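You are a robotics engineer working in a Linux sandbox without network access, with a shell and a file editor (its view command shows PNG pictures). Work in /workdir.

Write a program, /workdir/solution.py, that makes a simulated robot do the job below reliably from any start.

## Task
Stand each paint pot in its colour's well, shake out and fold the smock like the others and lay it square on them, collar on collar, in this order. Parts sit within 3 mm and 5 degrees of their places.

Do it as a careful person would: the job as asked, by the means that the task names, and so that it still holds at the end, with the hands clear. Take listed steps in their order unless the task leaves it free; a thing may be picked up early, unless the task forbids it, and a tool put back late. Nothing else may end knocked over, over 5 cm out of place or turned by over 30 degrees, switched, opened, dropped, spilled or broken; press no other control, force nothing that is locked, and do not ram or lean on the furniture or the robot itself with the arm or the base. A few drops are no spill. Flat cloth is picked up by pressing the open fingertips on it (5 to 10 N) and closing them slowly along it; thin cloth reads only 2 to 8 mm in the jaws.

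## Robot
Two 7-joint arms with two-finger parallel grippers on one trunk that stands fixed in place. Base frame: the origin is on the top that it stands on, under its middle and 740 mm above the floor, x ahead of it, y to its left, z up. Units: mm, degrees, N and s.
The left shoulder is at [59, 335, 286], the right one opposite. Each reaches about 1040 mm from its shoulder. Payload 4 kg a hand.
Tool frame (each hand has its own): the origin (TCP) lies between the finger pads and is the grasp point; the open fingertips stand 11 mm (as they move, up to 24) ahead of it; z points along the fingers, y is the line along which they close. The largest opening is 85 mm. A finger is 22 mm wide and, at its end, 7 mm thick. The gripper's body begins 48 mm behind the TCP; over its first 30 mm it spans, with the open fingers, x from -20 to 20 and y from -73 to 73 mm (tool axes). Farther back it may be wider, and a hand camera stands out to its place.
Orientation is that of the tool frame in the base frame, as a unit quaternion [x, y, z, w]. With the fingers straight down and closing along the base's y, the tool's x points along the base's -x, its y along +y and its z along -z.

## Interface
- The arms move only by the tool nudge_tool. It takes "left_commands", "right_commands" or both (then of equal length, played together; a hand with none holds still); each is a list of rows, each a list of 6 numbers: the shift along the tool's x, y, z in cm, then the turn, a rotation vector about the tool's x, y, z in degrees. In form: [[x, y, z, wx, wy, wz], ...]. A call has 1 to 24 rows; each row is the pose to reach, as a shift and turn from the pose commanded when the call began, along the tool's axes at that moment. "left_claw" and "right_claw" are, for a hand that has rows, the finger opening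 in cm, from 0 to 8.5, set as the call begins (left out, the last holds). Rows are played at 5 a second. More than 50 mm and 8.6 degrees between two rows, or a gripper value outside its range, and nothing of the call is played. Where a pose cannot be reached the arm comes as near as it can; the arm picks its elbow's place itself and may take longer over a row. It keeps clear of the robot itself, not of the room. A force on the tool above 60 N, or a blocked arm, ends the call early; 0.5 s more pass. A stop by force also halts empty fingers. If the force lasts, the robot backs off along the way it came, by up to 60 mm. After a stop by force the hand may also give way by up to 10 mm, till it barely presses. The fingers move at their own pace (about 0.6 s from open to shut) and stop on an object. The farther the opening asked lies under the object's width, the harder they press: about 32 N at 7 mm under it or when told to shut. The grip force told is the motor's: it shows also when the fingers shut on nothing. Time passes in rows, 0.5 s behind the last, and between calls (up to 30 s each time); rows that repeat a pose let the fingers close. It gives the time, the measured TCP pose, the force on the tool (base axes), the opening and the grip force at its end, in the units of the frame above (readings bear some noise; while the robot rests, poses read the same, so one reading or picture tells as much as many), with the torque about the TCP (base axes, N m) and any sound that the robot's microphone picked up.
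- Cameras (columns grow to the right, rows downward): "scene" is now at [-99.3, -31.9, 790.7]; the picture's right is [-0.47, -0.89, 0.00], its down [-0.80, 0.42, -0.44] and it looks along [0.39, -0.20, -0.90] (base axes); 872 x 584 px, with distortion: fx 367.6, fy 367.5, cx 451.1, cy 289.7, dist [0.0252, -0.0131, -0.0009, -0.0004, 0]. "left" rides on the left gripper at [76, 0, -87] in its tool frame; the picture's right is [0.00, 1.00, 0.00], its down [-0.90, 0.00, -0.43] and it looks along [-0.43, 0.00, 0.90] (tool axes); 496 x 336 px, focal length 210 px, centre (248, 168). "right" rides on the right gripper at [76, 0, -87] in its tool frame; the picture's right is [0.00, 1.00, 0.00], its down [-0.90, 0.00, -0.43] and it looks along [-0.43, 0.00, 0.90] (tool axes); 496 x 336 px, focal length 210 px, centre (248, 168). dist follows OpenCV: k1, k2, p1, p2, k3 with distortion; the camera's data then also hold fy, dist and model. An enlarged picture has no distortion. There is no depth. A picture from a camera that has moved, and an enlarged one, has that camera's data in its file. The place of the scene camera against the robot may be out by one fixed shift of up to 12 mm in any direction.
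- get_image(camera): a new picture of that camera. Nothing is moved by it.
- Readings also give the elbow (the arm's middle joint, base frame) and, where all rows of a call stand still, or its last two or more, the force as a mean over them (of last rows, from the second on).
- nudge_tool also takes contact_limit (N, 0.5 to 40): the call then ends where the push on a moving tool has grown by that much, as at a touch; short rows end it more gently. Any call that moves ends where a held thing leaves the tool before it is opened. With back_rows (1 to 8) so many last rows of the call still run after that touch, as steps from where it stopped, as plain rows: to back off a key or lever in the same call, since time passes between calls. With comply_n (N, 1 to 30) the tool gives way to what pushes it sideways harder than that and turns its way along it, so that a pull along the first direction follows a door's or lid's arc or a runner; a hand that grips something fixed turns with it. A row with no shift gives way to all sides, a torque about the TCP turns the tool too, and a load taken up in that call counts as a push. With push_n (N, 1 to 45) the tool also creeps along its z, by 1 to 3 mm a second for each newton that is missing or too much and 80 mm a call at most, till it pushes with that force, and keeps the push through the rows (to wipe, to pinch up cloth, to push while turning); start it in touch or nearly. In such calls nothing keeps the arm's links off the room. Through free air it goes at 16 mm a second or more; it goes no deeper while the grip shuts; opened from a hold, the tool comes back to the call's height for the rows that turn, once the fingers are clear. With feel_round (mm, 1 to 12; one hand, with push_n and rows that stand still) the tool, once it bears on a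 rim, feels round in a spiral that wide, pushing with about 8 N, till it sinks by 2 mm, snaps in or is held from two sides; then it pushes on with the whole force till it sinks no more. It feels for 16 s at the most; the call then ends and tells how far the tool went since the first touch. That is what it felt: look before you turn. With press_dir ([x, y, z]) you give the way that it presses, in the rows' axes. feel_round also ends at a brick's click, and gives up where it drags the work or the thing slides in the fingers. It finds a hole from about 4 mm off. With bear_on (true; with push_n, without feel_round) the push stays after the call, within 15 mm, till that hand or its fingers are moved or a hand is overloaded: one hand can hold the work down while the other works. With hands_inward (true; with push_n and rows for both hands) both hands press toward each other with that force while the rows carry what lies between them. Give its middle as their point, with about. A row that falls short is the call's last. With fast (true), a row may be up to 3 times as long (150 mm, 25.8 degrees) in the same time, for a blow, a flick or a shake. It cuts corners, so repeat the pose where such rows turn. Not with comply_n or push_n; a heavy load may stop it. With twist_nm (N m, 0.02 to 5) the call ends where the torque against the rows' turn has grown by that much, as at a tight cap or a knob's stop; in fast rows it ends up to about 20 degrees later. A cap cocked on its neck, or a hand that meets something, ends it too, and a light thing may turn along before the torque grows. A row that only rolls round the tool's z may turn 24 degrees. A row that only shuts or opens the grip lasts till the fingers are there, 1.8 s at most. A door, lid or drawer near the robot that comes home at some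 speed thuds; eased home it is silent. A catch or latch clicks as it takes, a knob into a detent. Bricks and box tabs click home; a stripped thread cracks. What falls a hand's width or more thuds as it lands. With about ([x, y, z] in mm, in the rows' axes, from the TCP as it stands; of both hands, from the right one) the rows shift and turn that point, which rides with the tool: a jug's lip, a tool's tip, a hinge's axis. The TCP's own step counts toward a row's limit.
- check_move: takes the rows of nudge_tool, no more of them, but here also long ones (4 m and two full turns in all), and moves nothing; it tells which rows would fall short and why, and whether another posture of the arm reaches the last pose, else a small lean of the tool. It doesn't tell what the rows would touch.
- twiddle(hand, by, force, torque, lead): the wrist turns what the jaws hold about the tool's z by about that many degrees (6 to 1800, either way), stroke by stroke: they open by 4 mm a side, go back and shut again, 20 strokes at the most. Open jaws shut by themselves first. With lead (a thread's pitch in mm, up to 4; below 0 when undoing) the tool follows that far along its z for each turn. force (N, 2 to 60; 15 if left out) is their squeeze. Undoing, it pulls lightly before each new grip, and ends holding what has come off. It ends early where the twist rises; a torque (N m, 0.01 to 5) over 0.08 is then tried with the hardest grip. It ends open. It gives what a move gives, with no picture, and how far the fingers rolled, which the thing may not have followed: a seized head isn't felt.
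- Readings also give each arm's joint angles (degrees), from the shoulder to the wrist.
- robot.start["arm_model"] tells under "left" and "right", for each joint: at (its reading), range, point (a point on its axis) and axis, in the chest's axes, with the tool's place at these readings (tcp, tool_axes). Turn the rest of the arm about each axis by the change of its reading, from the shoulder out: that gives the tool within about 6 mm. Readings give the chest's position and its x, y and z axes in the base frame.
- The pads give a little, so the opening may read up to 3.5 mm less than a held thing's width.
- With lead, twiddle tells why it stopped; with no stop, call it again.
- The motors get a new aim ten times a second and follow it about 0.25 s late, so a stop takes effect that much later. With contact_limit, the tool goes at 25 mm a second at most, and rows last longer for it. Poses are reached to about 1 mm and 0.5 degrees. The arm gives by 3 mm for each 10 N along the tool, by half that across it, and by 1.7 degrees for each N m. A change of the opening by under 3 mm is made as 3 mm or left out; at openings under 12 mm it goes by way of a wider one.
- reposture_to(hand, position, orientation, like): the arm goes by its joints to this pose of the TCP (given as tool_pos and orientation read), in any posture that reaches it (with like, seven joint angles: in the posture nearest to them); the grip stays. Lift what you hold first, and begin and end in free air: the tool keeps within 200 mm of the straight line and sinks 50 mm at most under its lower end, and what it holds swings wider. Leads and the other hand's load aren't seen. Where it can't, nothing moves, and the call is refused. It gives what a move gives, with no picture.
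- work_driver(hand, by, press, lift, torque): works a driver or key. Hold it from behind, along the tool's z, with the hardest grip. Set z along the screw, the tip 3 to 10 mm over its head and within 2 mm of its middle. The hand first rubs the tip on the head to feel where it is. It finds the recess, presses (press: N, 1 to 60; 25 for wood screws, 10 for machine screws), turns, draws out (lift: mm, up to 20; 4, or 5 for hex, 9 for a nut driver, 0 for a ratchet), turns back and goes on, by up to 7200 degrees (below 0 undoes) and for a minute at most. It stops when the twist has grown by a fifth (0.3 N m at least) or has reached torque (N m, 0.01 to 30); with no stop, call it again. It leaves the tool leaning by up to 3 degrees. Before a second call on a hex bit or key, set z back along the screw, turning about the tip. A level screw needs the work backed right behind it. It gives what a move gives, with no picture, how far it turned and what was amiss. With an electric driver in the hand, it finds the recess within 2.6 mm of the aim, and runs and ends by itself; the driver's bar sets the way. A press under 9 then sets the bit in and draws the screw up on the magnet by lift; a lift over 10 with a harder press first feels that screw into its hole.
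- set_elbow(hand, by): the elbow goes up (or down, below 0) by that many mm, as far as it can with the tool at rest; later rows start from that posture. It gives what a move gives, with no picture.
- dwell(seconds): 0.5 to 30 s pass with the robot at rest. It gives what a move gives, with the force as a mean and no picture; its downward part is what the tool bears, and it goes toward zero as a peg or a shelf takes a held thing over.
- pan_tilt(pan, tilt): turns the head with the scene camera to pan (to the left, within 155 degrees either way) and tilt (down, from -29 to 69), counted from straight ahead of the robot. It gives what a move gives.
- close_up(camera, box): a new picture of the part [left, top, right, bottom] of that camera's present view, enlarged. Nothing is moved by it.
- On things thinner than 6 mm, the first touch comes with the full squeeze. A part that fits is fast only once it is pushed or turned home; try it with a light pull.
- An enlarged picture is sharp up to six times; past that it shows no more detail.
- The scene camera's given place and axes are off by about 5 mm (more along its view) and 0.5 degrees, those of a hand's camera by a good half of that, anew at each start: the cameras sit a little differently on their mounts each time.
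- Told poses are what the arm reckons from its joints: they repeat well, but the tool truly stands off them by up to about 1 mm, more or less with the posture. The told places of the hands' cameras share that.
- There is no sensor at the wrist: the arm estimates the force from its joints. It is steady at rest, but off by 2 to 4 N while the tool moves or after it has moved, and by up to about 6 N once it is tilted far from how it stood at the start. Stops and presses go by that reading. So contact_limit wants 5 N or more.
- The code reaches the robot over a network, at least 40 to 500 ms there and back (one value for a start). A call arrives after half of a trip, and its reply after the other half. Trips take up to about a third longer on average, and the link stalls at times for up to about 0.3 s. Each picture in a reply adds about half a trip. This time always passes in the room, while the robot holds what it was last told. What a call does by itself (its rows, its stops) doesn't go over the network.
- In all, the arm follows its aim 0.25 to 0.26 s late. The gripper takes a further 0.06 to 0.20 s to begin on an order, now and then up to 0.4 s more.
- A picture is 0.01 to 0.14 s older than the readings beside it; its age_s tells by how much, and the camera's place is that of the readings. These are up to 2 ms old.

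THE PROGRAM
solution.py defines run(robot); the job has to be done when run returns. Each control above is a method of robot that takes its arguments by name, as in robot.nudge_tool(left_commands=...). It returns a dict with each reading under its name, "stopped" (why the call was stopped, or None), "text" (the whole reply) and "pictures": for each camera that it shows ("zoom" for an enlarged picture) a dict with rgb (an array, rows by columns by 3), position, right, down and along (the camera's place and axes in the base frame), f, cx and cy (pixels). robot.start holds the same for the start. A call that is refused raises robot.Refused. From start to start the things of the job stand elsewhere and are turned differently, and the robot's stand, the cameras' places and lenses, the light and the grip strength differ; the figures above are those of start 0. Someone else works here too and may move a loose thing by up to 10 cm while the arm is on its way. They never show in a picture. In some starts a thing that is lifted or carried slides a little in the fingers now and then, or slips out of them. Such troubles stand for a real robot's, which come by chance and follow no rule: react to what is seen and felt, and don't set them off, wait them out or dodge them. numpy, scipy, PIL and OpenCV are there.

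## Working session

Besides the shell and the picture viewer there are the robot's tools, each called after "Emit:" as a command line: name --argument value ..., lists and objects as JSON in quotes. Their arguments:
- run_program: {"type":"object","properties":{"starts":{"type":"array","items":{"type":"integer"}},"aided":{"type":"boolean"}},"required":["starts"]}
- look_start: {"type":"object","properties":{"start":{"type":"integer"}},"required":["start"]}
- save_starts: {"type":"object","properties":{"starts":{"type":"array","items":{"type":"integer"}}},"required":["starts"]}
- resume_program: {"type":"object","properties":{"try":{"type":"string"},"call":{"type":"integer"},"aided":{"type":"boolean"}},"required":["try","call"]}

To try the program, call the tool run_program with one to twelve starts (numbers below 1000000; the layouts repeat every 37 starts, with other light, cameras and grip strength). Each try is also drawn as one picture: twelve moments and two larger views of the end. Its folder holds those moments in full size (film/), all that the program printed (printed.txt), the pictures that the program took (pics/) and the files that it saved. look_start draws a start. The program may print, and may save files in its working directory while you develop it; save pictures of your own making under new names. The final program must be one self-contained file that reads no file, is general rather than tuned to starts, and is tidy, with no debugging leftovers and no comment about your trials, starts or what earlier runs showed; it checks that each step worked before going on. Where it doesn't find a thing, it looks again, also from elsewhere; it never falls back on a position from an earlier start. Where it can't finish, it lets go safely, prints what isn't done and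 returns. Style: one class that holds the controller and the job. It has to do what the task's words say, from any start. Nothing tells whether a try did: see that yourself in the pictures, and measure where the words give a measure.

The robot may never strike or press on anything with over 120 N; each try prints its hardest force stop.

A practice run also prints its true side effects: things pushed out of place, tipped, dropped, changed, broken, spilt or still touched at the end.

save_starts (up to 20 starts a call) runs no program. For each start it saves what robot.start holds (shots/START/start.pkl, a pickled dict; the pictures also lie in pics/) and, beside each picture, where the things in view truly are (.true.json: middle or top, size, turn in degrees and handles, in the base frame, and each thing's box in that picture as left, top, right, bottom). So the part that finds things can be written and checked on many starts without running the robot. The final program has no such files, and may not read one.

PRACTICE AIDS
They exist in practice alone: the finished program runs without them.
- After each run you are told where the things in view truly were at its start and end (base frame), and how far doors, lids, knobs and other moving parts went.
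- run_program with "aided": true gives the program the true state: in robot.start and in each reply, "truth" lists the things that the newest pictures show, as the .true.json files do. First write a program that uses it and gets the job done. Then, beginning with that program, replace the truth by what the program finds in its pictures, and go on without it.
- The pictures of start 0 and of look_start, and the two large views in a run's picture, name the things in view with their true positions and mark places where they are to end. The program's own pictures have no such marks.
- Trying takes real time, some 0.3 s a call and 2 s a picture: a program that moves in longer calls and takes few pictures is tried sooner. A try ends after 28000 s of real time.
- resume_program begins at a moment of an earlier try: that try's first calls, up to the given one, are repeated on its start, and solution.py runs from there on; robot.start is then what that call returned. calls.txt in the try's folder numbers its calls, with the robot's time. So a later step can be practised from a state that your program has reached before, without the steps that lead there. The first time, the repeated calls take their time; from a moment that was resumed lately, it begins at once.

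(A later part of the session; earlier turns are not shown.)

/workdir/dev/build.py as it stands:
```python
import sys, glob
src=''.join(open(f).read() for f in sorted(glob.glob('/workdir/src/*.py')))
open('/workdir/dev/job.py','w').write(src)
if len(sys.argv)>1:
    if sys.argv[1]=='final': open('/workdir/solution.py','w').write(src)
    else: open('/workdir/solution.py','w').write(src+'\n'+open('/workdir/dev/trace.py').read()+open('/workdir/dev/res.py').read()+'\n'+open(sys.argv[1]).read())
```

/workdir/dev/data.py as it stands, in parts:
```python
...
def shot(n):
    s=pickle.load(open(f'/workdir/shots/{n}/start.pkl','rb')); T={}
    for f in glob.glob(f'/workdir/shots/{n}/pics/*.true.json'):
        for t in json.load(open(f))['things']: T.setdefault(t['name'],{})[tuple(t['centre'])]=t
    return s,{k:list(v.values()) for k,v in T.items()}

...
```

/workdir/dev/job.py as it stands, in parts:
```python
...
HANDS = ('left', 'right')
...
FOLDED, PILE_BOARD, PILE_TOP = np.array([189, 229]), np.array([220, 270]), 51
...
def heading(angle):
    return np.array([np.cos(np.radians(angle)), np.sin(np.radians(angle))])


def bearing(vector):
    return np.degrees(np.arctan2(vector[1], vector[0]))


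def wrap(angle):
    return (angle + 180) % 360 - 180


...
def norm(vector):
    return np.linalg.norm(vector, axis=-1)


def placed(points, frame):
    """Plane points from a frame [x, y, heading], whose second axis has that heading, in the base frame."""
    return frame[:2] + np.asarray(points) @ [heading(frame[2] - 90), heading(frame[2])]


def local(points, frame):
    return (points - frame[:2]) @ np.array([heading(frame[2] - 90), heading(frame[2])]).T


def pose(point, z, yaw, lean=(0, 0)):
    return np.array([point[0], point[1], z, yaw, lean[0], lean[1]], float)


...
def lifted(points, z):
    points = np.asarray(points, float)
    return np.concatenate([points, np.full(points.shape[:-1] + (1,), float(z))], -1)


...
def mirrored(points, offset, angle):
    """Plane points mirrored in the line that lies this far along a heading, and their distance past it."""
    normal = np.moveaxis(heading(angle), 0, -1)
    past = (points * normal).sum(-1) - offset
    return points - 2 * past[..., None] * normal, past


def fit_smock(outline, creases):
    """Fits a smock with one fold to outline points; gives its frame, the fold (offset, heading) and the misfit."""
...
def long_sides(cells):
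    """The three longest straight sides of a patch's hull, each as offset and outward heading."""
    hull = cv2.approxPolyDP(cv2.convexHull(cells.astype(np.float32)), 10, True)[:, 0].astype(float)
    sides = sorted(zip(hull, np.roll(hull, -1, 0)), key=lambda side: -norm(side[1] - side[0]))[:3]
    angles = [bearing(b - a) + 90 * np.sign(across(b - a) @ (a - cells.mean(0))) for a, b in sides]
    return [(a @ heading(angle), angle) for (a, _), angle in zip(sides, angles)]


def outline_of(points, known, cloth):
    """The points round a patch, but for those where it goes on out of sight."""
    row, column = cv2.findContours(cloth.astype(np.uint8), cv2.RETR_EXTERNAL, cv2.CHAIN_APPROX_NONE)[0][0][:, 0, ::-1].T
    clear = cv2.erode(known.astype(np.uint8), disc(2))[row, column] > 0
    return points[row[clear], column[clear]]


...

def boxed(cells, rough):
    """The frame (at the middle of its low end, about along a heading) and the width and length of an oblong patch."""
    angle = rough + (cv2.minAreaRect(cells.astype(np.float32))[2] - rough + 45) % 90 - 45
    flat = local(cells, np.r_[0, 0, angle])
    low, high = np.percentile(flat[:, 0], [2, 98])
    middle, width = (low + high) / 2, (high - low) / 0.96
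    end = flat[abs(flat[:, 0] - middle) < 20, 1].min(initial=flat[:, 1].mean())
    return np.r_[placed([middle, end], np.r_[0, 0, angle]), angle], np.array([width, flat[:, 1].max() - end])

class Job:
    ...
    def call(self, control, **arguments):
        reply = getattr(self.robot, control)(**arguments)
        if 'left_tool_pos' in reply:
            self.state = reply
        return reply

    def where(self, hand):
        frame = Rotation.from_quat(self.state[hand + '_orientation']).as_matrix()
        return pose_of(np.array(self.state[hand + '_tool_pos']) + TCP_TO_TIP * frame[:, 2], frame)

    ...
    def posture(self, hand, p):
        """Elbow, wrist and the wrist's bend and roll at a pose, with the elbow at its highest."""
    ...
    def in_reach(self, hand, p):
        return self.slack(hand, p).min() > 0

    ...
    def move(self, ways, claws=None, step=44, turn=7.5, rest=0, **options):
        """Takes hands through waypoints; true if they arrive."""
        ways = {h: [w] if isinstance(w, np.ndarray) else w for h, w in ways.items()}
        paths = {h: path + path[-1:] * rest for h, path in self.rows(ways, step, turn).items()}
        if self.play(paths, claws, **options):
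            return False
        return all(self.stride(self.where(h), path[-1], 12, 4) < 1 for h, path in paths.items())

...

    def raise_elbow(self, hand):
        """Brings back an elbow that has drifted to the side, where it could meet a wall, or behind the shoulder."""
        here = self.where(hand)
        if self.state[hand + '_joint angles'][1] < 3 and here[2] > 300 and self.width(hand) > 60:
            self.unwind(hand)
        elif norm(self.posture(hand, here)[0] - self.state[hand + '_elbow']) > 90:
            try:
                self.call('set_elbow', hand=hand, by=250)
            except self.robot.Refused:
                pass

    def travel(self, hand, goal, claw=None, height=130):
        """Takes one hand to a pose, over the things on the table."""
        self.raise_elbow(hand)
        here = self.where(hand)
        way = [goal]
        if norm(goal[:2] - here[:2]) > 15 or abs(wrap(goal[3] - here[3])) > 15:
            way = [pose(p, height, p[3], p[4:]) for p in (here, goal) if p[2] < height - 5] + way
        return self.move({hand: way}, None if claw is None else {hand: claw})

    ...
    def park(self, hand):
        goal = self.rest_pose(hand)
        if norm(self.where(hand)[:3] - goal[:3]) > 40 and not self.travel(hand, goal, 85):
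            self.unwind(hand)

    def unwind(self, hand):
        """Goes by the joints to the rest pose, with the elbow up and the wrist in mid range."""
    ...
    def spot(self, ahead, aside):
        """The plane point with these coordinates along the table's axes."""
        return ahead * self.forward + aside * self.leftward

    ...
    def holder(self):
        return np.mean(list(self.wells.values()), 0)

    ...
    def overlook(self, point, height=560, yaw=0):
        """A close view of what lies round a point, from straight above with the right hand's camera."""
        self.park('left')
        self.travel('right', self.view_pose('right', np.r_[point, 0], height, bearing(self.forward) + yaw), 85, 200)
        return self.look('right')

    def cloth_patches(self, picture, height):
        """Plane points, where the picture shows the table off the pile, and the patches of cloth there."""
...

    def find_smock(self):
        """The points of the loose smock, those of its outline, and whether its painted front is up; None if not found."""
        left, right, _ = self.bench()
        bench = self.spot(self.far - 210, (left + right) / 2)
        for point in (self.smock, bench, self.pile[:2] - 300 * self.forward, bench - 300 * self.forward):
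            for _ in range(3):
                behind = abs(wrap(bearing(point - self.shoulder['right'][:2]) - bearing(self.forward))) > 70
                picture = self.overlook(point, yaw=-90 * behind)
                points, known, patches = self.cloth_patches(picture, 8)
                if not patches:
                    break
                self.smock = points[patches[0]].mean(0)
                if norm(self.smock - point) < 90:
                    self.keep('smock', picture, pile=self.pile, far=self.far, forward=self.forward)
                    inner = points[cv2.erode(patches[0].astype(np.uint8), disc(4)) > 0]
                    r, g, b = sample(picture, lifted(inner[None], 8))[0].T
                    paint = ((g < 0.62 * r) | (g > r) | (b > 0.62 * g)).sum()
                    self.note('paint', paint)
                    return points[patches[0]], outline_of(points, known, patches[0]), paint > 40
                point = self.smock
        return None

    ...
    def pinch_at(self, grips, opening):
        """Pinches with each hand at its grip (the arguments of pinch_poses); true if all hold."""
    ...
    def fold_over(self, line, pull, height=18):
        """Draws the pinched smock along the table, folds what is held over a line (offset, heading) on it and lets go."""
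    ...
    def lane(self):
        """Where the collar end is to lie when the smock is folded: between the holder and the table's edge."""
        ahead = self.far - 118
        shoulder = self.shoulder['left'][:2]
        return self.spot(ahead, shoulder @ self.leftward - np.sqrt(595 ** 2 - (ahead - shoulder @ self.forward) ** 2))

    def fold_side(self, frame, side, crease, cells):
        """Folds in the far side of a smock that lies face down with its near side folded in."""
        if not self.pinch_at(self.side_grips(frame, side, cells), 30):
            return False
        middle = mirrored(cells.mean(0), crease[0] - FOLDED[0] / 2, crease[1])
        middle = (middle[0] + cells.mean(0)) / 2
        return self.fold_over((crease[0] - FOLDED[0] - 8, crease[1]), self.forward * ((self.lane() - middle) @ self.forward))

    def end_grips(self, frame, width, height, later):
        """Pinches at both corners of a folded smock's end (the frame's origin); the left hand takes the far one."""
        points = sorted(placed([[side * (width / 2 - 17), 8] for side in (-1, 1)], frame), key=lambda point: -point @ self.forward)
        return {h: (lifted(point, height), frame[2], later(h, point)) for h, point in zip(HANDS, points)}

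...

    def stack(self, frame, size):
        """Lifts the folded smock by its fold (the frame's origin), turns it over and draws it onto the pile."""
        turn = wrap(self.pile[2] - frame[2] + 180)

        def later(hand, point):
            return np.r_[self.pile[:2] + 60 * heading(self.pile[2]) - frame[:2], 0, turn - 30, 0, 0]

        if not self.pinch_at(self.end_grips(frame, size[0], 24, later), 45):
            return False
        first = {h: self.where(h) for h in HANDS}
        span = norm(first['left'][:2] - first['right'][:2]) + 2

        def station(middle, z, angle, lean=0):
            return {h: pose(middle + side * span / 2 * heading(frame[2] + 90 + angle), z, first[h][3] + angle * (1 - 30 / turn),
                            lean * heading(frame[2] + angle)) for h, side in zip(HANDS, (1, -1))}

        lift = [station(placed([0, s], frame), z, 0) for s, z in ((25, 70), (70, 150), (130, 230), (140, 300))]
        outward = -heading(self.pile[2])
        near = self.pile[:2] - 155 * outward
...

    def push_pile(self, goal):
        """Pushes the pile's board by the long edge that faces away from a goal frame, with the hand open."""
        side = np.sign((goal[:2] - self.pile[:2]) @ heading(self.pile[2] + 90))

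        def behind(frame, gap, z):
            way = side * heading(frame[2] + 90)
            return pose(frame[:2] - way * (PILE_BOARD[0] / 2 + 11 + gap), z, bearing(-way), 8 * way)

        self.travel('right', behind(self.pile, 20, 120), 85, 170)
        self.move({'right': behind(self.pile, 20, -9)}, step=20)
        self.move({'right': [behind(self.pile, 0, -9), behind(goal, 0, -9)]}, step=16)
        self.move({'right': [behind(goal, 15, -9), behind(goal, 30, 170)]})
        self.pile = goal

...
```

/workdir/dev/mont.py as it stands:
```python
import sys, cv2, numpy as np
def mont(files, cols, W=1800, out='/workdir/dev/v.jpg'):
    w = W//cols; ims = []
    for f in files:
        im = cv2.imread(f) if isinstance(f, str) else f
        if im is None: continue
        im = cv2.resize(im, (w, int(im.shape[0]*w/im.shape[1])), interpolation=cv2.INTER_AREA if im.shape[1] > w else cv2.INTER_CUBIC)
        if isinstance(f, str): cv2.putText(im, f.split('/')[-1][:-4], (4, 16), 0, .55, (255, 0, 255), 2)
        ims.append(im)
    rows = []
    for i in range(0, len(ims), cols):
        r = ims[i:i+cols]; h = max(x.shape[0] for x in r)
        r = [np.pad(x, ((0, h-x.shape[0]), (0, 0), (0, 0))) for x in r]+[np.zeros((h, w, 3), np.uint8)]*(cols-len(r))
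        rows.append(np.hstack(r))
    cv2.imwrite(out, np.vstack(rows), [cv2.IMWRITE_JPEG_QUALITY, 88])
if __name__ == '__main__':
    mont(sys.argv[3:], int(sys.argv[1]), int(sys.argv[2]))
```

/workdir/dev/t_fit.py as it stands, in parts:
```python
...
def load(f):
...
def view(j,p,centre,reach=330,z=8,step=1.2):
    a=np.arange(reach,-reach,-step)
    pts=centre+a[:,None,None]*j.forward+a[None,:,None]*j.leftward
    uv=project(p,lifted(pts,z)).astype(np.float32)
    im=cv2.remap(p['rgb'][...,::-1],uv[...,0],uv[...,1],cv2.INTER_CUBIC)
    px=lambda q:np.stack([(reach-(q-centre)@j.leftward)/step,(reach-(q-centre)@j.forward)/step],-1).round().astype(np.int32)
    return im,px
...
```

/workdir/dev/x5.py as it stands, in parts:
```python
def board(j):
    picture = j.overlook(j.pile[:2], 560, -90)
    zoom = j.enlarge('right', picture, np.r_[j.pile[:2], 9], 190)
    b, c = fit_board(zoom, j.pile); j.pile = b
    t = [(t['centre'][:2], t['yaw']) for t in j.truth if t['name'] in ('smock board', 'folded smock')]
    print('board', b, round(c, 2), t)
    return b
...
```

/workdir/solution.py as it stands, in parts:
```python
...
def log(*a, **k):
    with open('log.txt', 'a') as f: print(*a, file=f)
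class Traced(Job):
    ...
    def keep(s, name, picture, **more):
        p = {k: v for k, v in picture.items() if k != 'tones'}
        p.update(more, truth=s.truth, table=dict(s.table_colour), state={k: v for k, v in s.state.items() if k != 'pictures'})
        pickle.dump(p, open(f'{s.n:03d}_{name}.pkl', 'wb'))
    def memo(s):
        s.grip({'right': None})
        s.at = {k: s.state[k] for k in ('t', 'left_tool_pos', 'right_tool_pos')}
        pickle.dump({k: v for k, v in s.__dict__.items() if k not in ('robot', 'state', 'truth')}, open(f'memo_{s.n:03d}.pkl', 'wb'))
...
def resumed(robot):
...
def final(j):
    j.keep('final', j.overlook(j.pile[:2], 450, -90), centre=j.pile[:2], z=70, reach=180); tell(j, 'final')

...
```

```bash
cd /workdir; ls shots | wc -l; ls shots | sort -n | tr '\n' ' '; ls shots/1 shots/1/pics; cat dev/t_mock.py; cat dev/data.py | head -40; cat runs/037_start24/printed.txt runs/037_start34/printed.txt
```

```text
37
0 1 2 3 4 5 6 7 8 9 10 11 12 13 14 15 16 17 18 19 20 21 22 23 24 25 26 27 28 29 30 31 32 33 34 35 36 shots/1:
pics
start.pkl

shots/1/pics:
000_left.json
000_left.png
000_left.true.json
000_right.json
000_right.png
000_right.true.json
000_scene.json
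000_scene.png
000_scene.true.json
"""plays the last stage on a robot that just follows, and reports gaps, rolls and leans"""
import sys,pickle,glob
sys.path.insert(0,'/workdir/dev')
from job import *
np.set_printoptions(precision=0,suppress=True,linewidth=220)
class Mock(Job):
    def __init__(s,f):
        s.__dict__.update(pickle.load(open(f,'rb'))); s.P={h:s.rest_pose(h) for h in HANDS}; s.state={h+'_wrist_force':[0,0,7] for h in HANDS}; s.V=V
    def where(s,h): return s.P[h].copy()
    def width(s,h): return 3
    def grip(s,*a,**k): pass
    def raise_elbow(s,h): pass
    def look(s,c): return None
    def keep(s,n,*a,**k): pass
    def note(s,*a): print('   ',*a)
    def play(s,paths,claws=None,**o):
        g=[];R={h:[] for h in paths};S={h:[] for h in paths}
        for i in range(len(next(iter(paths.values())))):
            for h in paths: s.P[h]=paths[h][i]; R[h].append(s.posture(h,s.P[h])[3]); S[h].append(s.slack(h,s.P[h]).min())
            g.append(s.gap(s.P))
        bad=min(g)<35 or any(min(S[h])<-8 or max(map(abs,R[h]))>165 for h in paths)
        if s.V or bad: print('  !' if bad else '   ','n',len(g),'gap',round(min(g)),*[f'{h[0]} {s.P[h]} roll {min(R[h]):.0f}..{max(R[h]):.0f} slack {min(S[h]):.0f}' for h in paths])
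V=len(sys.argv)>2
for st in sys.argv[1].split(','):
    j=Mock(sorted(glob.glob(f'/workdir/runs/031_start{st}/memo*'))[0]); a=bearing(j.forward)
    print('start',st,'lane',j.lane(),'far',round(j.far),'pile',j.pile)
    strip=np.r_[j.spot(j.far-118,j.holder()@j.leftward-125),a-90]
    print('hem',j.fold_hem(strip,np.array([188,428])))
    for h in HANDS: j.park(h)
    pack=np.r_[j.lane()+222*j.leftward,a-90]; size=np.array([190,222]); home=j.pile
    j.fetch_pile(pack,size); print('pile',j.pile)
    j.travel('right',j.view_pose('right',np.r_[j.pile[:2],0],560,a))
    print('stack',j.stack(pack,size))
    j.park('left'); j.push_pile(home)
import json,glob,pickle,numpy as np
def shot(n):
    s=pickle.load(open(f'/workdir/shots/{n}/start.pkl','rb')); T={}
    for f in glob.glob(f'/workdir/shots/{n}/pics/*.true.json'):
        for t in json.load(open(f))['things']: T.setdefault(t['name'],{})[tuple(t['centre'])]=t
    return s,{k:list(v.values()) for k,v in T.items()}

import cv2
def pic(path):
    p=json.load(open(path+'.json')); p={k:(np.array(v) if isinstance(v,list) else v) for k,v in p.items()}
    p['rgb']=cv2.imread(path+'.png')[...,::-1].copy(); return p
pile [ 814.6 -393.9  221.2]
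board [ 826.5 -412.1  220.3] 0.25 [([816.0, -389.0], 132.0)]
drag 10 [0.0, -0.6, 0.9] [-41.1  45.  -15.3   0.3  -0.3   0.1]
board [ 817.3 -400.9  220.2] 0.19 [([783.0, -345.0], 137.0)]
drag 25 [-1.0, -2.0, 17.3] [-35.8  43.2 -17.5  -0.1   0.7   0.3]
board [ 817.5 -401.2  220.3] 0.2 [([750.0, -307.0], 134.0)]
goal [494.6 -35.9 225. ]
push 0 [5.6, -3.3, 13.0] [ 580.6 -116.9   -8.2  -45.3   -4.5    7.2] [ 580.2 -121.4   -9.   -45.    -5.7    5.7]
board [517.1 -13.4 220.1] 0.1 [([520.0, 79.0], 114.0)]
push 0 [-3.4, -1.9, 5.3] [ 747.7 -315.4    4.2  129.8    8.2   -5.5] [ 739.2 -308.9   -9.   130.3    5.2   -6.1]
board [ 844.1 -374.9  212.4] 0.14 []
pile [ 402.5 -800.2  166. ]
board [ 393.9 -799.6  165.3] 0.26 [([400.0, -798.0], 76.0), ([390.0, -797.0], 74.0)]
drag 10 [-4.2, -7.5, 10.8] [15.5 51.9 -0.4 -0.3  0.  -0.6]
board [ 398.6 -783.3  165.9] 0.15 [([415.0, -741.0], 77.0), ([405.0, -740.0], 74.0)]
drag 25 [-3.6, -9.5, 24.1] [14.6 50.  -0.2 -0.3  0.6 -0.6]
board [ 406.7 -754.7  166.2] 0.1 [([430.0, -685.0], 77.0)]
goal [ 433.6 -390.4  180.5]
push 0 [-1.6, -0.2, 1.5] [ 434.8 -511.1   -8.6  -89.3    0.1    7.9] [ 434.6 -511.4   -9.   -89.5   -0.1    8. ]
board [ 442.2 -391.   180.8] 0.21 [([446.0, -387.0], 92.0), ([436.0, -392.0], 89.0)]
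push 0 [-1.7, 1.2, 2.7] [ 434.9 -637.3   -8.5   76.1   -1.9   -7.9] [ 435.6 -637.2   -9.    76.2   -1.9   -7.8]
board [ 405.1 -751.8  166.4] 0.27 [([411.0, -749.0], 77.0), ([401.0, -748.0], 75.0)]
```

View /workdir/runs/037_start34/film.png

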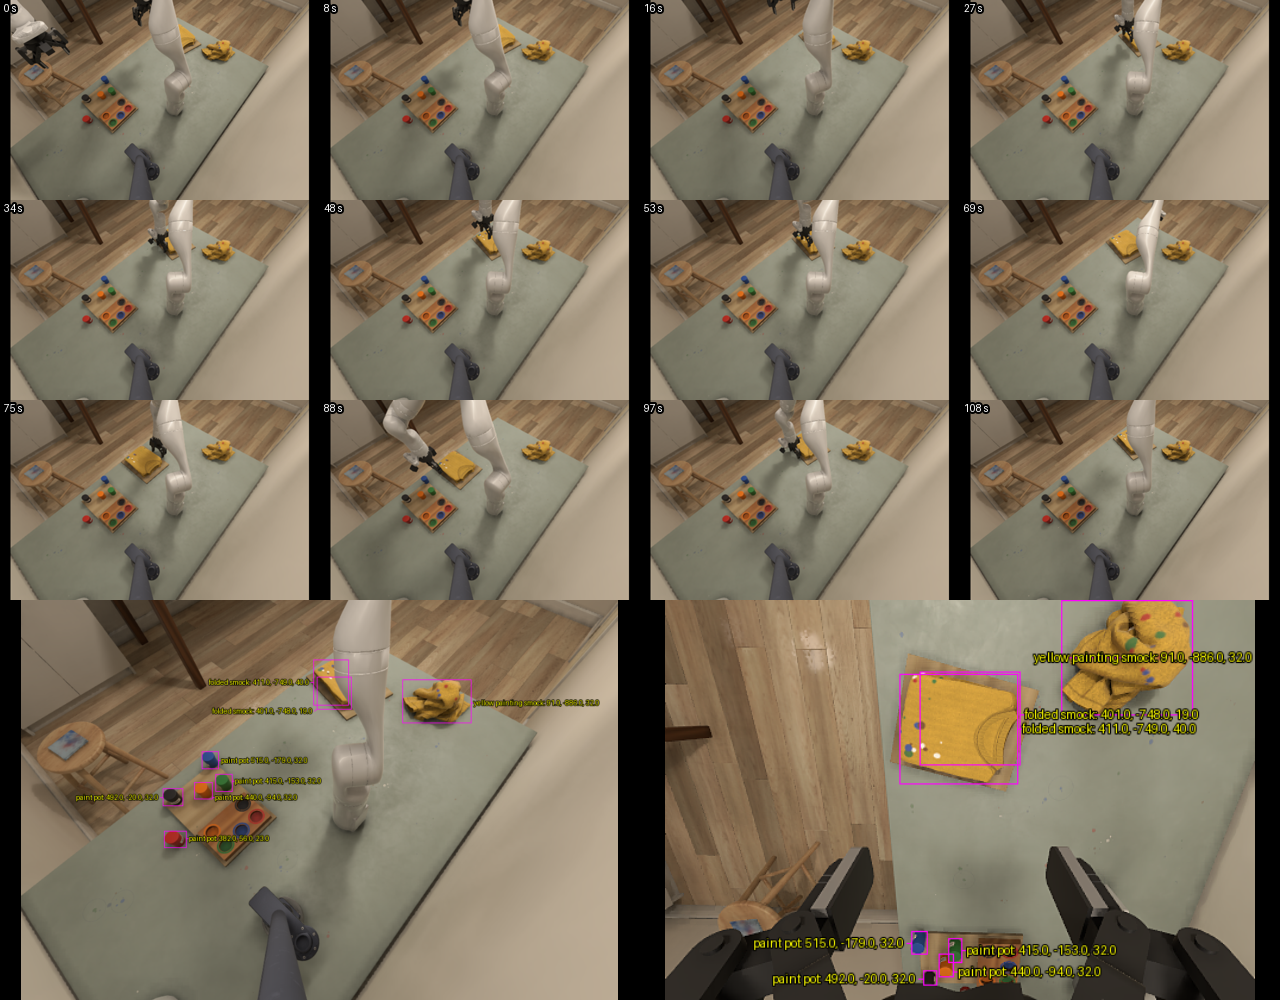

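```bash
cd /workdir; cut -c1-200 runs/037_start34/log.txt | sed -n 1,200p | grep -v "get_image\|close_up" | tail -75; cd dev; python - <<'EOF'
from data import *
for n in range(37):
    s,T=shot(n)
    f=T.get('folded smock',[]); b=T.get('smock board',[]); pb=T.get('pots board',[])
    print(n,[(x['centre'][:2],x['yaw']) for x in f],[(x['centre'][:2],x['yaw']) for x in b],[x['centre'][:2] for x in pb])
EOF
```

```text
[2] reposture_to  real=4.0/5 t=8.3  hand=left
      L n=0 [476.4 273.6 330.4  -7.7   0.1  -0. ] w=85.1 F=[-0.4, 0.3, -0.7] q=[8, 15, 0, 81, 0, 85, 0]
[3] reposture_to  real=4.1/9 t=16.2  hand=right
      R n=0 [ 434.4 -520.9  329.6  -27.2   -0.1    0.2] w=85.1 F=[-2.0, -0.8, 1.7] q=[-26, 15, 1, 81, -1, 85, 0]
[4] nudge_tool  real=1.9/11 t=18.9  right_claw=8.5
      R n=9 [ 359.9 -777.8  440.6  -89.3    2.2   -8.3] w=85.1 F=[-2.5, -0.4, -1.0] q=[-46, 28, 20, 41, -8, 103, -29]
[7] nudge_tool  real=0.7/13 t=20.8  right_claw=8.5
      R n=1 [ 384.5 -749.6  438.6  -89.3    2.2   -8.3] w=85.1 F=[-3.0, -1.0, 0.0] q=[-41, 27, 20, 44, -6, 102, -33]
[10] nudge_tool  real=3.1/17 t=27.3  right_claw=8.5
      R n=24 [ 424.9 -691.5   63.2   75.     0.3    0.2] w=85.1 F=[-2.9, 0.7, 0.0] q=[-55, 42, -17, 90, 14, 50, 108]
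[11] nudge_tool  real=1.3/19 t=29.1  
      R n=5 [ 421.8 -690.7    3.2   75.    -0.2   -0.1] w=85.1 F=[-2.4, -0.4, 1.4] q=[-54, 48, -15, 92, 17, 42, 106]
[12] nudge_tool  real=0.8/19 t=30.4  push_n=10
      R n=3 [ 421.8 -690.4   -4.    74.9   -0.    -0.3] w=85.1 F=[-2.4, -0.8, 3.0] q=[-54, 49, -14, 93, 17, 41, 106]
[13] nudge_tool  real=1.5/21 t=31.8  push_n=10
      R n=3 [ 422.1 -690.6   -4.2   75.    -0.1   -0.4] w=85.6 F=[-4.6, 1.4, 10.2] q=[-54, 49, -14, 93, 17, 41, 106]
[14] nudge_tool  real=2.1/23 t=33.7  push_n=10
      R n=6 [ 437.6 -638.7   -4.6   74.8   -0.1   -1. ] w=85.6 F=[-4.2, -7.5, 10.8] q=[-47, 46, -13, 98, 17, 37, 99]
[15] nudge_tool  real=1.6/24 t=35.1  
      R n=3 [ 437.1 -633.6   89.8   75.    -0.1   -0.5] w=85.1 F=[-2.5, -0.8, 0.9] q=[-50, 37, -17, 95, 14, 50, 102]
[16] nudge_tool  real=3.3/28 t=40.6  right_claw=8.5
      R n=24 [ 386.7 -756.3  428.2  -82.1    1.1   -6. ] w=85.1 F=[-1.5, -0.6, -0.7] q=[-44, 30, 17, 40, -6, 105, -26]
[17] nudge_tool  real=1.0/29 t=41.6  right_claw=8.5
      R n=1 [ 385.  -760.5  441.2  -89.4    1.    -6.8] w=85.1 F=[-3.4, 0.0, 0.8] q=[-44, 31, 18, 36, -7, 108, -32]
[20] nudge_tool  real=3.3/33 t=48.0  right_claw=8.5
      R n=24 [ 428.3 -674.4   97.4   76.1    0.2   -0. ] w=85.1 F=[-1.8, 0.3, -0.1] q=[-54, 39, -18, 90, 14, 54, 108]
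[21] nudge_tool  real=1.1/34 t=49.0  right_claw=8.5
      R n=1 [ 425.4 -673.4   62.5   76.     0.2   -0. ] w=85.1 F=[-1.9, 0.1, 0.6] q=[-54, 41, -17, 92, 15, 48, 107]
[22] nudge_tool  real=1.5/36 t=50.6  
      R n=4 [ 428.7 -674.9   28.7   75.5   -0.4   -0.2] w=86.5 F=[-10.3, 6.0, 48.3] q=[-52, 45, -15, 92, 16, 45, 105]
   SHORT {'right': array([ 426.1, -673.7,    3. ,   75.9,    0. ,    0. ])}
[23] nudge_tool  real=1.6/37 t=52.0  push_n=25
      R n=3 [ 428.4 -675.    29.6   75.5   -0.3   -0. ] w=86.0 F=[-4.6, 0.7, 25.3] q=[-53, 45, -16, 93, 16, 45, 106]
[24] nudge_tool  real=1.4/39 t=53.3  push_n=25
      R n=3 [ 428.4 -675.1   29.6   75.5   -0.2   -0.1] w=86.0 F=[-4.6, 0.7, 25.1] q=[-53, 45, -16, 93, 16, 45, 106]
[25] nudge_tool  real=3.1/42 t=55.5  push_n=25
      R n=7 [ 443.1 -625.1   29.4   75.2    0.4   -0.7] w=86.0 F=[-3.6, -9.5, 24.1] q=[-47, 42, -15, 98, 16, 41, 99]
[26] nudge_tool  real=1.5/44 t=56.8  
      R n=3 [ 441.4 -616.4  114.8   75.5    0.     0.2] w=85.1 F=[-1.3, 0.4, -0.1] q=[-49, 34, -18, 94, 13, 54, 102]
   SHORT {'right': array([ 443.1, -625.1,  129.4,   75.2,    0.4,   -0.7])}
[27] nudge_tool  real=3.2/47 t=62.4  right_claw=8.5
      R n=24 [ 392.4 -738.8  430.9  -82.4    1.1   -6.4] w=85.1 F=[-1.7, -2.7, -1.3] q=[-42, 28, 17, 43, -5, 104, -28]
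[28] nudge_tool  real=1.0/48 t=63.3  right_claw=8.5
      R n=1 [ 389.2 -745.1  441.3  -89.5    1.3   -6.6] w=85.1 F=[-3.3, -0.1, 0.5] q=[-42, 29, 18, 39, -6, 106, -34]
[31] nudge_tool  real=1.9/51 t=67.0  right_claw=8.5
      R n=10 [ 372.4 -893.9   80.4 -103.8    2.     7.7] w=85.1 F=[-1.5, -1.6, -0.5] q=[-59, 62, 16, 41, -19, 84, -33]
[32] nudge_tool  real=1.0/52 t=68.9  
      R n=5 [ 372.3 -893.1   -9.3 -103.8    2.     7.8] w=85.1 F=[-2.5, -2.2, 0.2] q=[-59, 68, 15, 46, -20, 74, -32]
[33] nudge_tool  real=4.8/56 t=74.6  
      R n=24 [ 423.8 -578.2   -9.3  -92.3   -0.1    7.9] w=85.1 F=[-2.2, -1.3, -0.4] q=[-32, 45, 11, 102, -21, 40, -35]
[34] nudge_tool  real=1.9/58 t=76.3  
      R n=5 [ 434.8 -511.1   -8.6  -89.3    0.1    7.9] w=85.1 F=[-1.6, -0.2, 1.5] q=[-25, 43, 9, 108, -22, 36, -38]
[35] nudge_tool  real=1.0/59 t=77.9  
      R n=4 [ 434.6 -542.6  120.1  -89.6    0.1    8.2] w=85.1 F=[-1.5, 0.9, -0.7] q=[-26, 30, 13, 99, -16, 57, -43]
[36] nudge_tool  real=1.8/61 t=81.2  right_claw=8.5
      R n=9 [ 435.5 -363.8  442.7  -89.8    0.    -5. ] w=85.1 F=[-1.3, -1.3, -0.4] q=[5, 9, 7, 67, 4, 103, -86]
[39] nudge_tool  real=3.2/66 t=88.4  right_claw=8.5
      R n=24 [ 437.8 -248.2  129.7   90.9   -0.3   -8. ] w=85.1 F=[-2.6, -2.4, 0.4] q=[3, 25, -22, 108, 21, 53, 55]
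[40] nudge_tool  real=1.4/67 t=89.5  right_claw=8.5
      R n=2 [ 440.3 -248.4   79.5   90.8    0.4   -8.1] w=85.1 F=[-0.5, -1.4, 0.8] q=[5, 30, -19, 112, 25, 45, 50]
[41] nudge_tool  real=0.9/68 t=91.3  
      R n=5 [ 440.3 -247.6   -9.2   90.9   -0.2   -7.7] w=85.1 F=[-3.0, 0.9, -0.7] q=[9, 41, -13, 115, 32, 31, 44]
[42] nudge_tool  real=5.0/73 t=96.8  
      R n=24 [ 437.2 -569.    -7.6   78.9   -1.1   -7.7] w=85.1 F=[-1.3, 2.5, 0.5] q=[-36, 43, -14, 109, 35, 30, 75]
[43] nudge_tool  real=2.7/76 t=98.6  
      R n=5 [ 434.9 -637.3   -8.5   76.1   -1.9   -7.9] w=85.1 F=[-1.7, 1.2, 2.7] q=[-44, 46, -15, 102, 33, 35, 82]
[44] nudge_tool  real=1.3/77 t=100.3  
      R n=4 [ 444.2 -607.6  119.8   76.2   -2.    -7.8] w=85.1 F=[-1.4, -0.2, 0.3] q=[-45, 33, -22, 98, 25, 52, 87]
[45] nudge_tool  real=3.8/81 t=105.9  right_claw=8.5
      R n=24 [ 398.3 -712.2  429.9  -82.4    1.    -6.8] w=85.1 F=[0.2, 0.6, 1.1] q=[-42, 25, 8, 48, 0, 102, -33]
[46] nudge_tool  real=1.0/82 t=106.8  right_claw=8.5
      R n=1 [ 397.  -716.5  442.   -89.4    1.3   -6.2] w=85.1 F=[0.3, -0.7, -0.5] q=[-43, 26, 10, 43, -1, 105, -39]
0 [] [] [[270.0, 165.0]]
1 [([384.0, -702.0], 95.0), ([371.0, -709.0], 92.0)] [([379.0, -707.0], 93.0)] [[370.0, 15.0]]
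2 [([408.0, -708.0], 94.0), ([396.0, -714.0], 91.0)] [([403.0, -713.0], 92.0)] [[370.0, 15.0]]
3 [([404.0, -736.0], 97.0), ([392.0, -745.0], 94.0)] [([399.0, -741.0], 96.0)] [[370.0, 15.0]]
4 [([329.0, -824.0], 91.0), ([319.0, -828.0], 88.0)] [([324.0, -829.0], 90.0)] [[320.0, -35.0]]
5 [([406.0, -733.0], 105.0)] [] [[370.0, 15.0]]
6 [([751.0, -326.0], 123.0), ([742.0, -332.0], 121.0)] [([749.0, -333.0], 122.0)] [[251.0, 130.0]]
7 [([398.0, -591.0], 106.0)] [] [[370.0, 165.0]]
8 [([309.0, -815.0], 104.0), ([299.0, -828.0], 102.0)] [([305.0, -821.0], 103.0)] [[270.0, -85.0]]
9 [] [] [[370.0, 215.0]]
10 [] [] [[270.0, 115.0]]
11 [([297.0, -730.0], 90.0), ([287.0, -732.0], 87.0)] [] [[270.0, 15.0]]
12 [([394.0, -645.0], 95.0), ([381.0, -652.0], 92.0)] [([389.0, -650.0], 94.0)] [[370.0, 115.0]]
13 [([306.0, -709.0], 95.0), ([294.0, -716.0], 92.0)] [([301.0, -714.0], 94.0)] [[270.0, 65.0]]
14 [([387.0, -671.0], 87.0), ([377.0, -671.0], 84.0)] [([381.0, -676.0], 85.0)] [[370.0, 15.0]]
15 [([372.0, -779.0], 93.0), ([361.0, -785.0], 91.0)] [([368.0, -784.0], 92.0)] [[320.0, -35.0]]
16 [([393.0, -628.0], 80.0), ([384.0, -625.0], 77.0)] [([388.0, -631.0], 79.0)] [[370.0, 115.0]]
17 [([379.0, -759.0], 89.0), ([369.0, -761.0], 86.0)] [([373.0, -763.0], 88.0)] [[370.0, 15.0]]
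18 [([394.0, -787.0], 93.0), ([383.0, -793.0], 91.0)] [([389.0, -792.0], 92.0)] [[370.0, -85.0]]
19 [([401.0, -730.0], 107.0), ([391.0, -742.0], 104.0)] [([397.0, -736.0], 106.0)] [[370.0, 15.0]]
20 [([299.0, -530.0], 88.0), ([289.0, -530.0], 85.0)] [([294.0, -534.0], 87.0)] [[270.0, 165.0]]
21 [([394.0, -740.0], 86.0), ([384.0, -739.0], 84.0)] [([389.0, -744.0], 85.0)] [[370.0, 15.0]]
22 [([300.0, -748.0], 84.0), ([290.0, -745.0], 81.0)] [([295.0, -752.0], 83.0)] [[270.0, -85.0]]
23 [] [] [[370.0, 165.0]]
24 [([816.0, -389.0], 132.0)] [] [[251.0, 130.0]]
25 [([382.0, -746.0], 94.0), ([370.0, -753.0], 91.0)] [([378.0, -751.0], 92.0)] [[370.0, 15.0]]
26 [([406.0, -770.0], 88.0), ([396.0, -771.0], 86.0)] [([401.0, -774.0], 87.0)] [[370.0, 15.0]]
27 [([391.0, -665.0], 94.0), ([378.0, -672.0], 92.0)] [([386.0, -670.0], 93.0)] [[370.0, 15.0]]
28 [] [] [[251.0, 131.0]]
29 [([405.0, -655.0], 94.0), ([393.0, -662.0], 91.0)] [] [[370.0, 115.0]]
30 [([308.0, -632.0], 83.0), ([298.0, -629.0], 80.0)] [([303.0, -636.0], 81.0)] [[270.0, 115.0]]
31 [([401.0, -807.0], 91.0), ([391.0, -811.0], 89.0)] [([396.0, -811.0], 90.0)] [[370.0, -85.0]]
32 [] [] [[320.0, 165.0]]
33 [] [] [[270.0, -85.0]]
34 [([400.0, -798.0], 76.0), ([390.0, -797.0], 74.0)] [([393.0, -801.0], 75.0)] [[370.0, -85.0]]
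35 [([282.0, -634.0], 90.0), ([272.0, -637.0], 88.0)] [([277.0, -638.0], 89.0)] [[270.0, 65.0]]
36 [([355.0, -761.0], 85.0), ([345.0, -759.0], 82.0)] [([349.0, -765.0], 84.0)] [[320.0, -35.0]]
```

```bash
cd /workdir/dev; cat t_fit.py | head -40; cat > t_pack.py <<'EOF'
from t_fit import *
ims=[]
for f in sys.argv[2:]:
    z=float(sys.argv[1])
    j,p=load('/workdir/runs/'+f+'.pkl')
    points,known,patches=j.cloth_patches(p,z)
    cells=points[patches[0]]; c=cells.mean(0)
    im,px=view(j,p,c,170,z,170/400)
    for a in px(outline_of(points,known,patches[0])): cv2.circle(im,tuple(a),1,(255,0,0),-1)
    print(p['position'],boxed(cells,bearing(j.forward)-90),[t['corners'] for t in p['truth'] if 'own_corners' in t])
    ims.append(im)
mont(ims,min(3,len(ims)),1600)
EOF
python t_pack.py 30 038_start1/236_smock 038_start1/250_smock
```

```text
import sys,glob,pickle,time
sys.path.insert(0,'/workdir/dev')
from job import *
from mont import mont
np.set_printoptions(precision=0,suppress=True,linewidth=200)
def load(f):
    p=pickle.load(open(f,'rb'))
    run=f.rsplit('/',1)[0]
    memos=sorted(glob.glob(run+'/memo_*.pkl'))
    j=Job.__new__(Job); j.__dict__.update(pickle.load(open(memos[-1],'rb'))); j.state=p['state']
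    cam='right'
    t=cv2.GaussianBlur(p['rgb'].astype(np.float32),(0,0),.7)/p['table'][cam]
    if p['rgb'].shape[:2]==(336,496) and abs(p['f']-210)<15: t[int(CLEAR_ROWS*len(t)):]=np.nan
    p['tones']=t
    return j,p
def view(j,p,centre,reach=330,z=8,step=1.2):
    a=np.arange(reach,-reach,-step)
    pts=centre+a[:,None,None]*j.forward+a[None,:,None]*j.leftward
    uv=project(p,lifted(pts,z)).astype(np.float32)
    im=cv2.remap(p['rgb'][...,::-1],uv[...,0],uv[...,1],cv2.INTER_CUBIC)
    px=lambda q:np.stack([(reach-(q-centre)@j.leftward)/step,(reach-(q-centre)@j.forward)/step],-1).round().astype(np.int32)
    return im,px
def dense(P,n=12):
    return np.vstack([np.linspace(a,b,n) for a,b in zip(P,np.roll(P,-1,0))])
FULL=np.vstack([HALF_OUTLINE,HALF_OUTLINE[::-1]*[-1,1]])
if __name__=='__main__':
    ims=[]
    for pat in sys.argv[3:]:
      for f in sorted(glob.glob('/workdir/runs/'+pat+'.pkl')):
        j,p=load(f)
        points,known,patches=j.cloth_patches(p,8); cloth=patches[0]
        t=time.time()
        o=outline_of(points,known,cloth)
        frame,crease,misfit=fit_smock(o,long_sides(points[cloth]))
        print(f[14:],frame,np.array(crease),round(misfit,1),round(time.time()-t,1),'area',cloth.sum()*9//100)
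        im,px=view(j,p,points[cloth].mean(0))
        q=placed(dense(FULL),frame); m,past=mirrored(q,*crease); q=np.where(past[:,None]>0,m,q)
        for a in px(o): cv2.circle(im,tuple(a),1,(255,0,0),-1)
        for a in px(q): cv2.circle(im,tuple(a),2,(0,0,255),-1)
        for t in p['truth'] or []:
[489. -33. 528.] (array([449., 104., -87.]), array([186., 216.])) [[[544.0, -111.0, 15.0], [547.0, 94.0, 28.0], [361.0, 87.0, 18.0], [371.0, -120.0, 17.0]]]
[ 412. -284.  454.] (array([456.,  87., -90.]), array([181., 210.])) [[[544.0, -111.0, 15.0], [547.0, 94.0, 28.0], [361.0, 87.0, 18.0], [371.0, -120.0, 17.0]]]
```

View /workdir/dev/v.jpg

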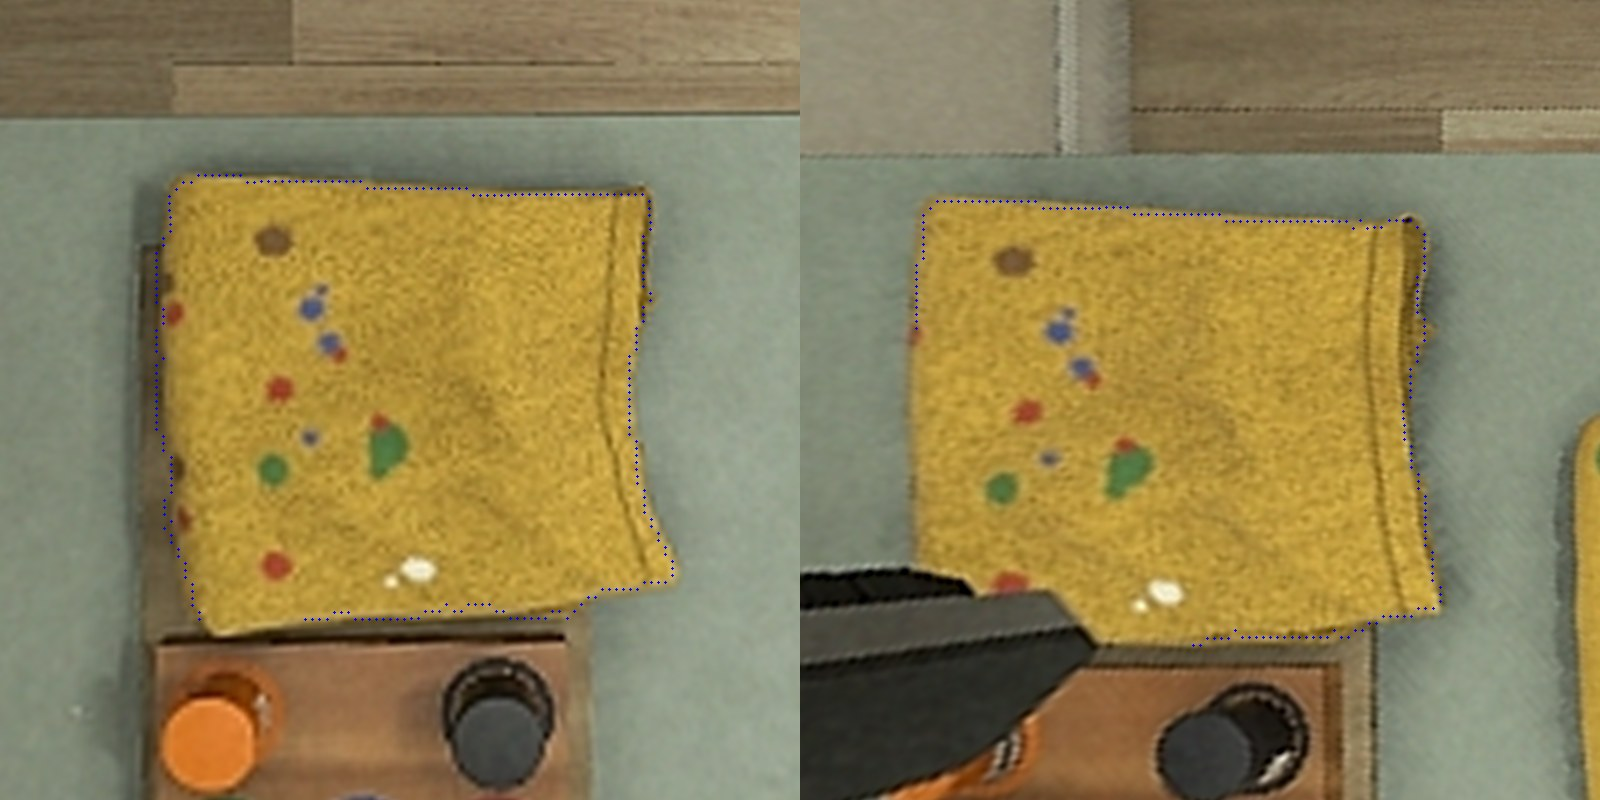

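```bash
cd /workdir; python - <<'EOF'
import re
p='src/b_core.py'; s=open(p).read()
old=s[s.index("    def raise_elbow"):s.index("    def travel")]
new='''    def raise_elbow(self, hand):
        """Brings back an elbow that has drifted to the side or behind the shoulder, or a wrist that has bent over."""
        here, joints = self.where(hand), self.state[hand + '_joint angles']
        if (joints[5] < 0 or joints[1] < 3 and here[2] > 300) and self.state[hand + '_gripper_force'] < 5:
            if here[2] < 170:
                self.move({hand: pose(here, 180, here[3], here[4:])})
            self.unwind(hand)
        elif norm(self.posture(hand, here)[0] - self.state[hand + '_elbow']) > 90:
            try:
                self.call('set_elbow', hand=hand, by=250)
            except self.robot.Refused:
                pass

'''
s=s.replace(old,new); open(p,'w').write(s)

p='src/a_head.py'; s=open(p).read()
old=s[s.index("def boxed"):]
new='''def boxed(cells, rough):
    """The frame (at the middle of its low end, about along a heading) and the width and length of an oblong patch."""
    angle = rough + (cv2.minAreaRect(cells.astype(np.float32))[2] - rough + 45) % 90 - 45
    flat = local(cells, np.r_[0, 0, angle])
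    low, high = np.percentile(flat[:, 0], [2, 98])
    middle, width = (low + high) / 2, (high - low) / 0.96
    end = flat[abs(flat[:, 0] - middle) < 20, 1].min(initial=flat[:, 1].mean())
    return np.r_[placed([middle, end], np.r_[0, 0, angle]), angle], np.array([width, flat[:, 1].max() - end])
'''
s=s.replace(old,new); open(p,'w').write(s)

p='src/d_cloth.py'; s=open(p).read()
s=s.replace("def find_smock(self):","def find_smock(self, height=8):").replace("points, known, patches = self.cloth_patches(picture, 8)\n                if not","points, known, patches = self.cloth_patches(picture, height)\n                if not").replace("lifted(inner[None], 8)","lifted(inner[None], height)")
old=s[s.index("    def end_grips"):s.index("    def stack")]
new='''    def end_grips(self, cells, frame, height, later):
        """Pinches at both corners of a folded smock's end (the frame's origin); the left hand takes the far one."""
        flat = local(cells, frame)
        sides = np.percentile(flat[flat[:, 1] < 50, 0], [10, 90])
        points = placed([[side, flat[abs(flat[:, 0] - side) < 8, 1].min() + 8] for side in sides], frame)
        points = sorted(points, key=lambda point: -point @ self.forward)
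        return {h: (lifted(point, height), frame[2], later) for h, point in zip(HANDS, points)}

    def fold_hem(self, cells, frame, size):
        """Draws a strip (with its frame at the middle of the hem) into the lane and folds its hem up to the collar."""
        along = heading(frame[2])
        pull = self.lane() - placed([0, size[1]], frame)
        pull += self.forward * ((self.lane() - frame[:2] - pull) @ self.forward)
        crease = size[1] - FOLDED[1] - 10
        self.smock = self.lane() + self.leftward * FOLDED[1] / 2
        return (self.pinch_at(self.end_grips(cells, frame, 14, np.r_[pull + 2 * crease * along, 0, 0, -35 * along]), 30)
                and self.fold_over((frame[:2] @ along + crease, frame[2]), pull, 26))

    def landing(self, frame, size):
        """Where the pile is to stand for both hands to reach it, beside the folded smock."""
        aside = min(placed([0, size[1]], frame) @ self.leftward - 135, self.holder() @ self.leftward - 255)
        ahead, spare = self.pile[:2] @ self.forward, 0.2 * abs(aside - self.pile[:2] @ self.leftward)
        ahead = min(np.clip(self.shoulder['right'][:2] @ self.forward + 300, ahead - spare, ahead + spare), self.far - 135)
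        return np.r_[self.spot(ahead, aside), self.pile[2] + wrap(bearing(-self.forward) - self.pile[2])]

'''
s=s.replace(old,new)
old=s[s.index("    def stack"):s.index("        first = {h: self.where(h) for h in HANDS}\n        span = norm(first['left']")]
new='''    def stack(self, cells, frame, size):
        """Lifts the folded smock by its fold (the frame's origin), turns it over and draws it onto the pile."""
        turn = wrap(self.pile[2] - frame[2] + 180)
        later = np.r_[self.pile[:2] + 60 * heading(self.pile[2]) - frame[:2], 0, turn - 30, 0, 0]
        if not self.pinch_at(self.end_grips(cells, frame, 24, later), 45):
            return False
'''
s=s.replace(old,new)
old=s[s.index("    def push_pile"):]
new='''    def push_board(self, board, goal):
        """Pushes the pile's board from one frame toward another by a long edge; gives the frame where it then lies.

        Both open fingers push, which steers it. Where that is out of reach, the shut fingers push it a short way.
        """
        side = np.sign((goal[:2] - board[:2]) @ heading(board[2] + 90))

        def behind(frame, gap, z):
            way = side * heading(frame[2] + 90)
            return pose(frame[:2] - way * (PILE_BOARD[0] / 2 + 11 + gap), z, bearing(-way), lean * way)

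        opening, low = 85, -9
        for lean in (8, 0, -8):
            if self.in_reach('right', behind(board, 22, 20)):
                break
        else:
            opening, low, goal = 0, 8, np.r_[placed([-110 * side, 0], board), board[2]]
        self.travel('right', behind(board, 22, 120), opening, 170)
        if not self.move({'right': behind(board, 22, low)}, step=20):
            goal = board
        self.move({'right': [behind(board, 0, low), behind(goal, 0, low)]}, step=16)
        self.move({'right': [behind(goal, 15, low), behind(goal, 30, 170)]})
        return goal
'''
s=s.replace(old,new); open(p,'w').write(s)
EOF
cat > dev/f1.py <<'EOF'
def tell(j, what):
    t = [t for t in j.truth or [] if 'smock' in t['name']]
    log('TRUTH', what, [{k: v for k, v in x.items() if k not in ('box', 'handles')} for x in t])
def repile(j):
    picture = j.overlook(j.pile[:2], yaw=-90)
    old, j.pile = j.pile, None
    points, _, patches = j.cloth_patches(picture, PILE_TOP)
    j.pile = old
    j.keep('pile', picture, centre=old[:2], z=51, reach=250)
    patch = min(patches, key=lambda p: norm(points[p].mean(0) - old[:2]))
    middle, size, angle = cv2.minAreaRect(points[patch].astype(np.float32))
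    log('NOTE repile', middle, size, angle, old)
    j.pile = np.r_[middle, old[2] + (angle - old[2] + 45) % 90 - 45]
def side_stage(j):
    cells, outline, front = j.find_smock(); tell(j, 'look')
    frame, crease, misfit = fit_smock(outline, long_sides(cells))
    side = min((1, -1), key=lambda s: mirrored(placed([[160 * s, 0], [190 * s, 338]], frame), *crease)[1].max())
    log('NOTE fit', frame, np.array(crease), misfit, front, len(cells) * 9 / 100)
    print('side', j.fold_side(frame, side, crease, cells))
    j.frame = frame
    j.smock = j.spot(j.lane() @ j.forward, cells.mean(0) @ j.leftward)
    j.memo()
def hem_stage(j):
    cells = j.find_smock()[0]; tell(j, 'strip')
    frame, size = boxed(cells, j.frame[2]); log('NOTE strip', frame, size, j.lane())
    print('hem', j.fold_hem(cells, frame, size))
    j.frame = frame
    j.memo()
def fetch_stage(j):
    cells = j.find_smock(28)[0]; tell(j, 'pack')
    frame, size = boxed(cells, j.frame[2]); log('NOTE pack', frame, size)
    j.home = j.pile
    goal = j.landing(frame, size)
    for _ in range(3):
        j.board = j.pile = j.push_board(j.pile, goal); repile(j); tell(j, 'fetched')
        if norm(j.pile[:2] - goal[:2]) < 30: break
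    j.memo()
def stack_stage(j):
    cells = j.find_smock(28)[0]; tell(j, 'pack')
    frame, size = boxed(cells, j.frame[2]); log('NOTE pack', frame, size)
    print('stack', j.stack(cells, frame, size)); final(j)
    j.memo()
def back_stage(j):
    off = local(j.board[:2], j.pile) * [1, 0]
    j.park('left'); j.push_board(np.r_[placed(off, j.pile), j.board[2]], np.r_[placed(off, j.home), j.home[2] + j.board[2] - j.pile[2]])
    j.pile = j.home; final(j)
def run(robot):
    j = resumed(robot)
    side_stage(j); hem_stage(j); fetch_stage(j); stack_stage(j); back_stage(j)
EOF
python dev/build.py dev/f1.py; python -c "import ast;ast.parse(open('solution.py').read())"; cd dev; python - <<'EOF'
from job import *
print(placed([[10,0]],np.array([0,0,180.])), heading(270))
EOF
```

```text
[[6.123234e-16 1.000000e+01]] [-1.8369702e-16 -1.0000000e+00]
```

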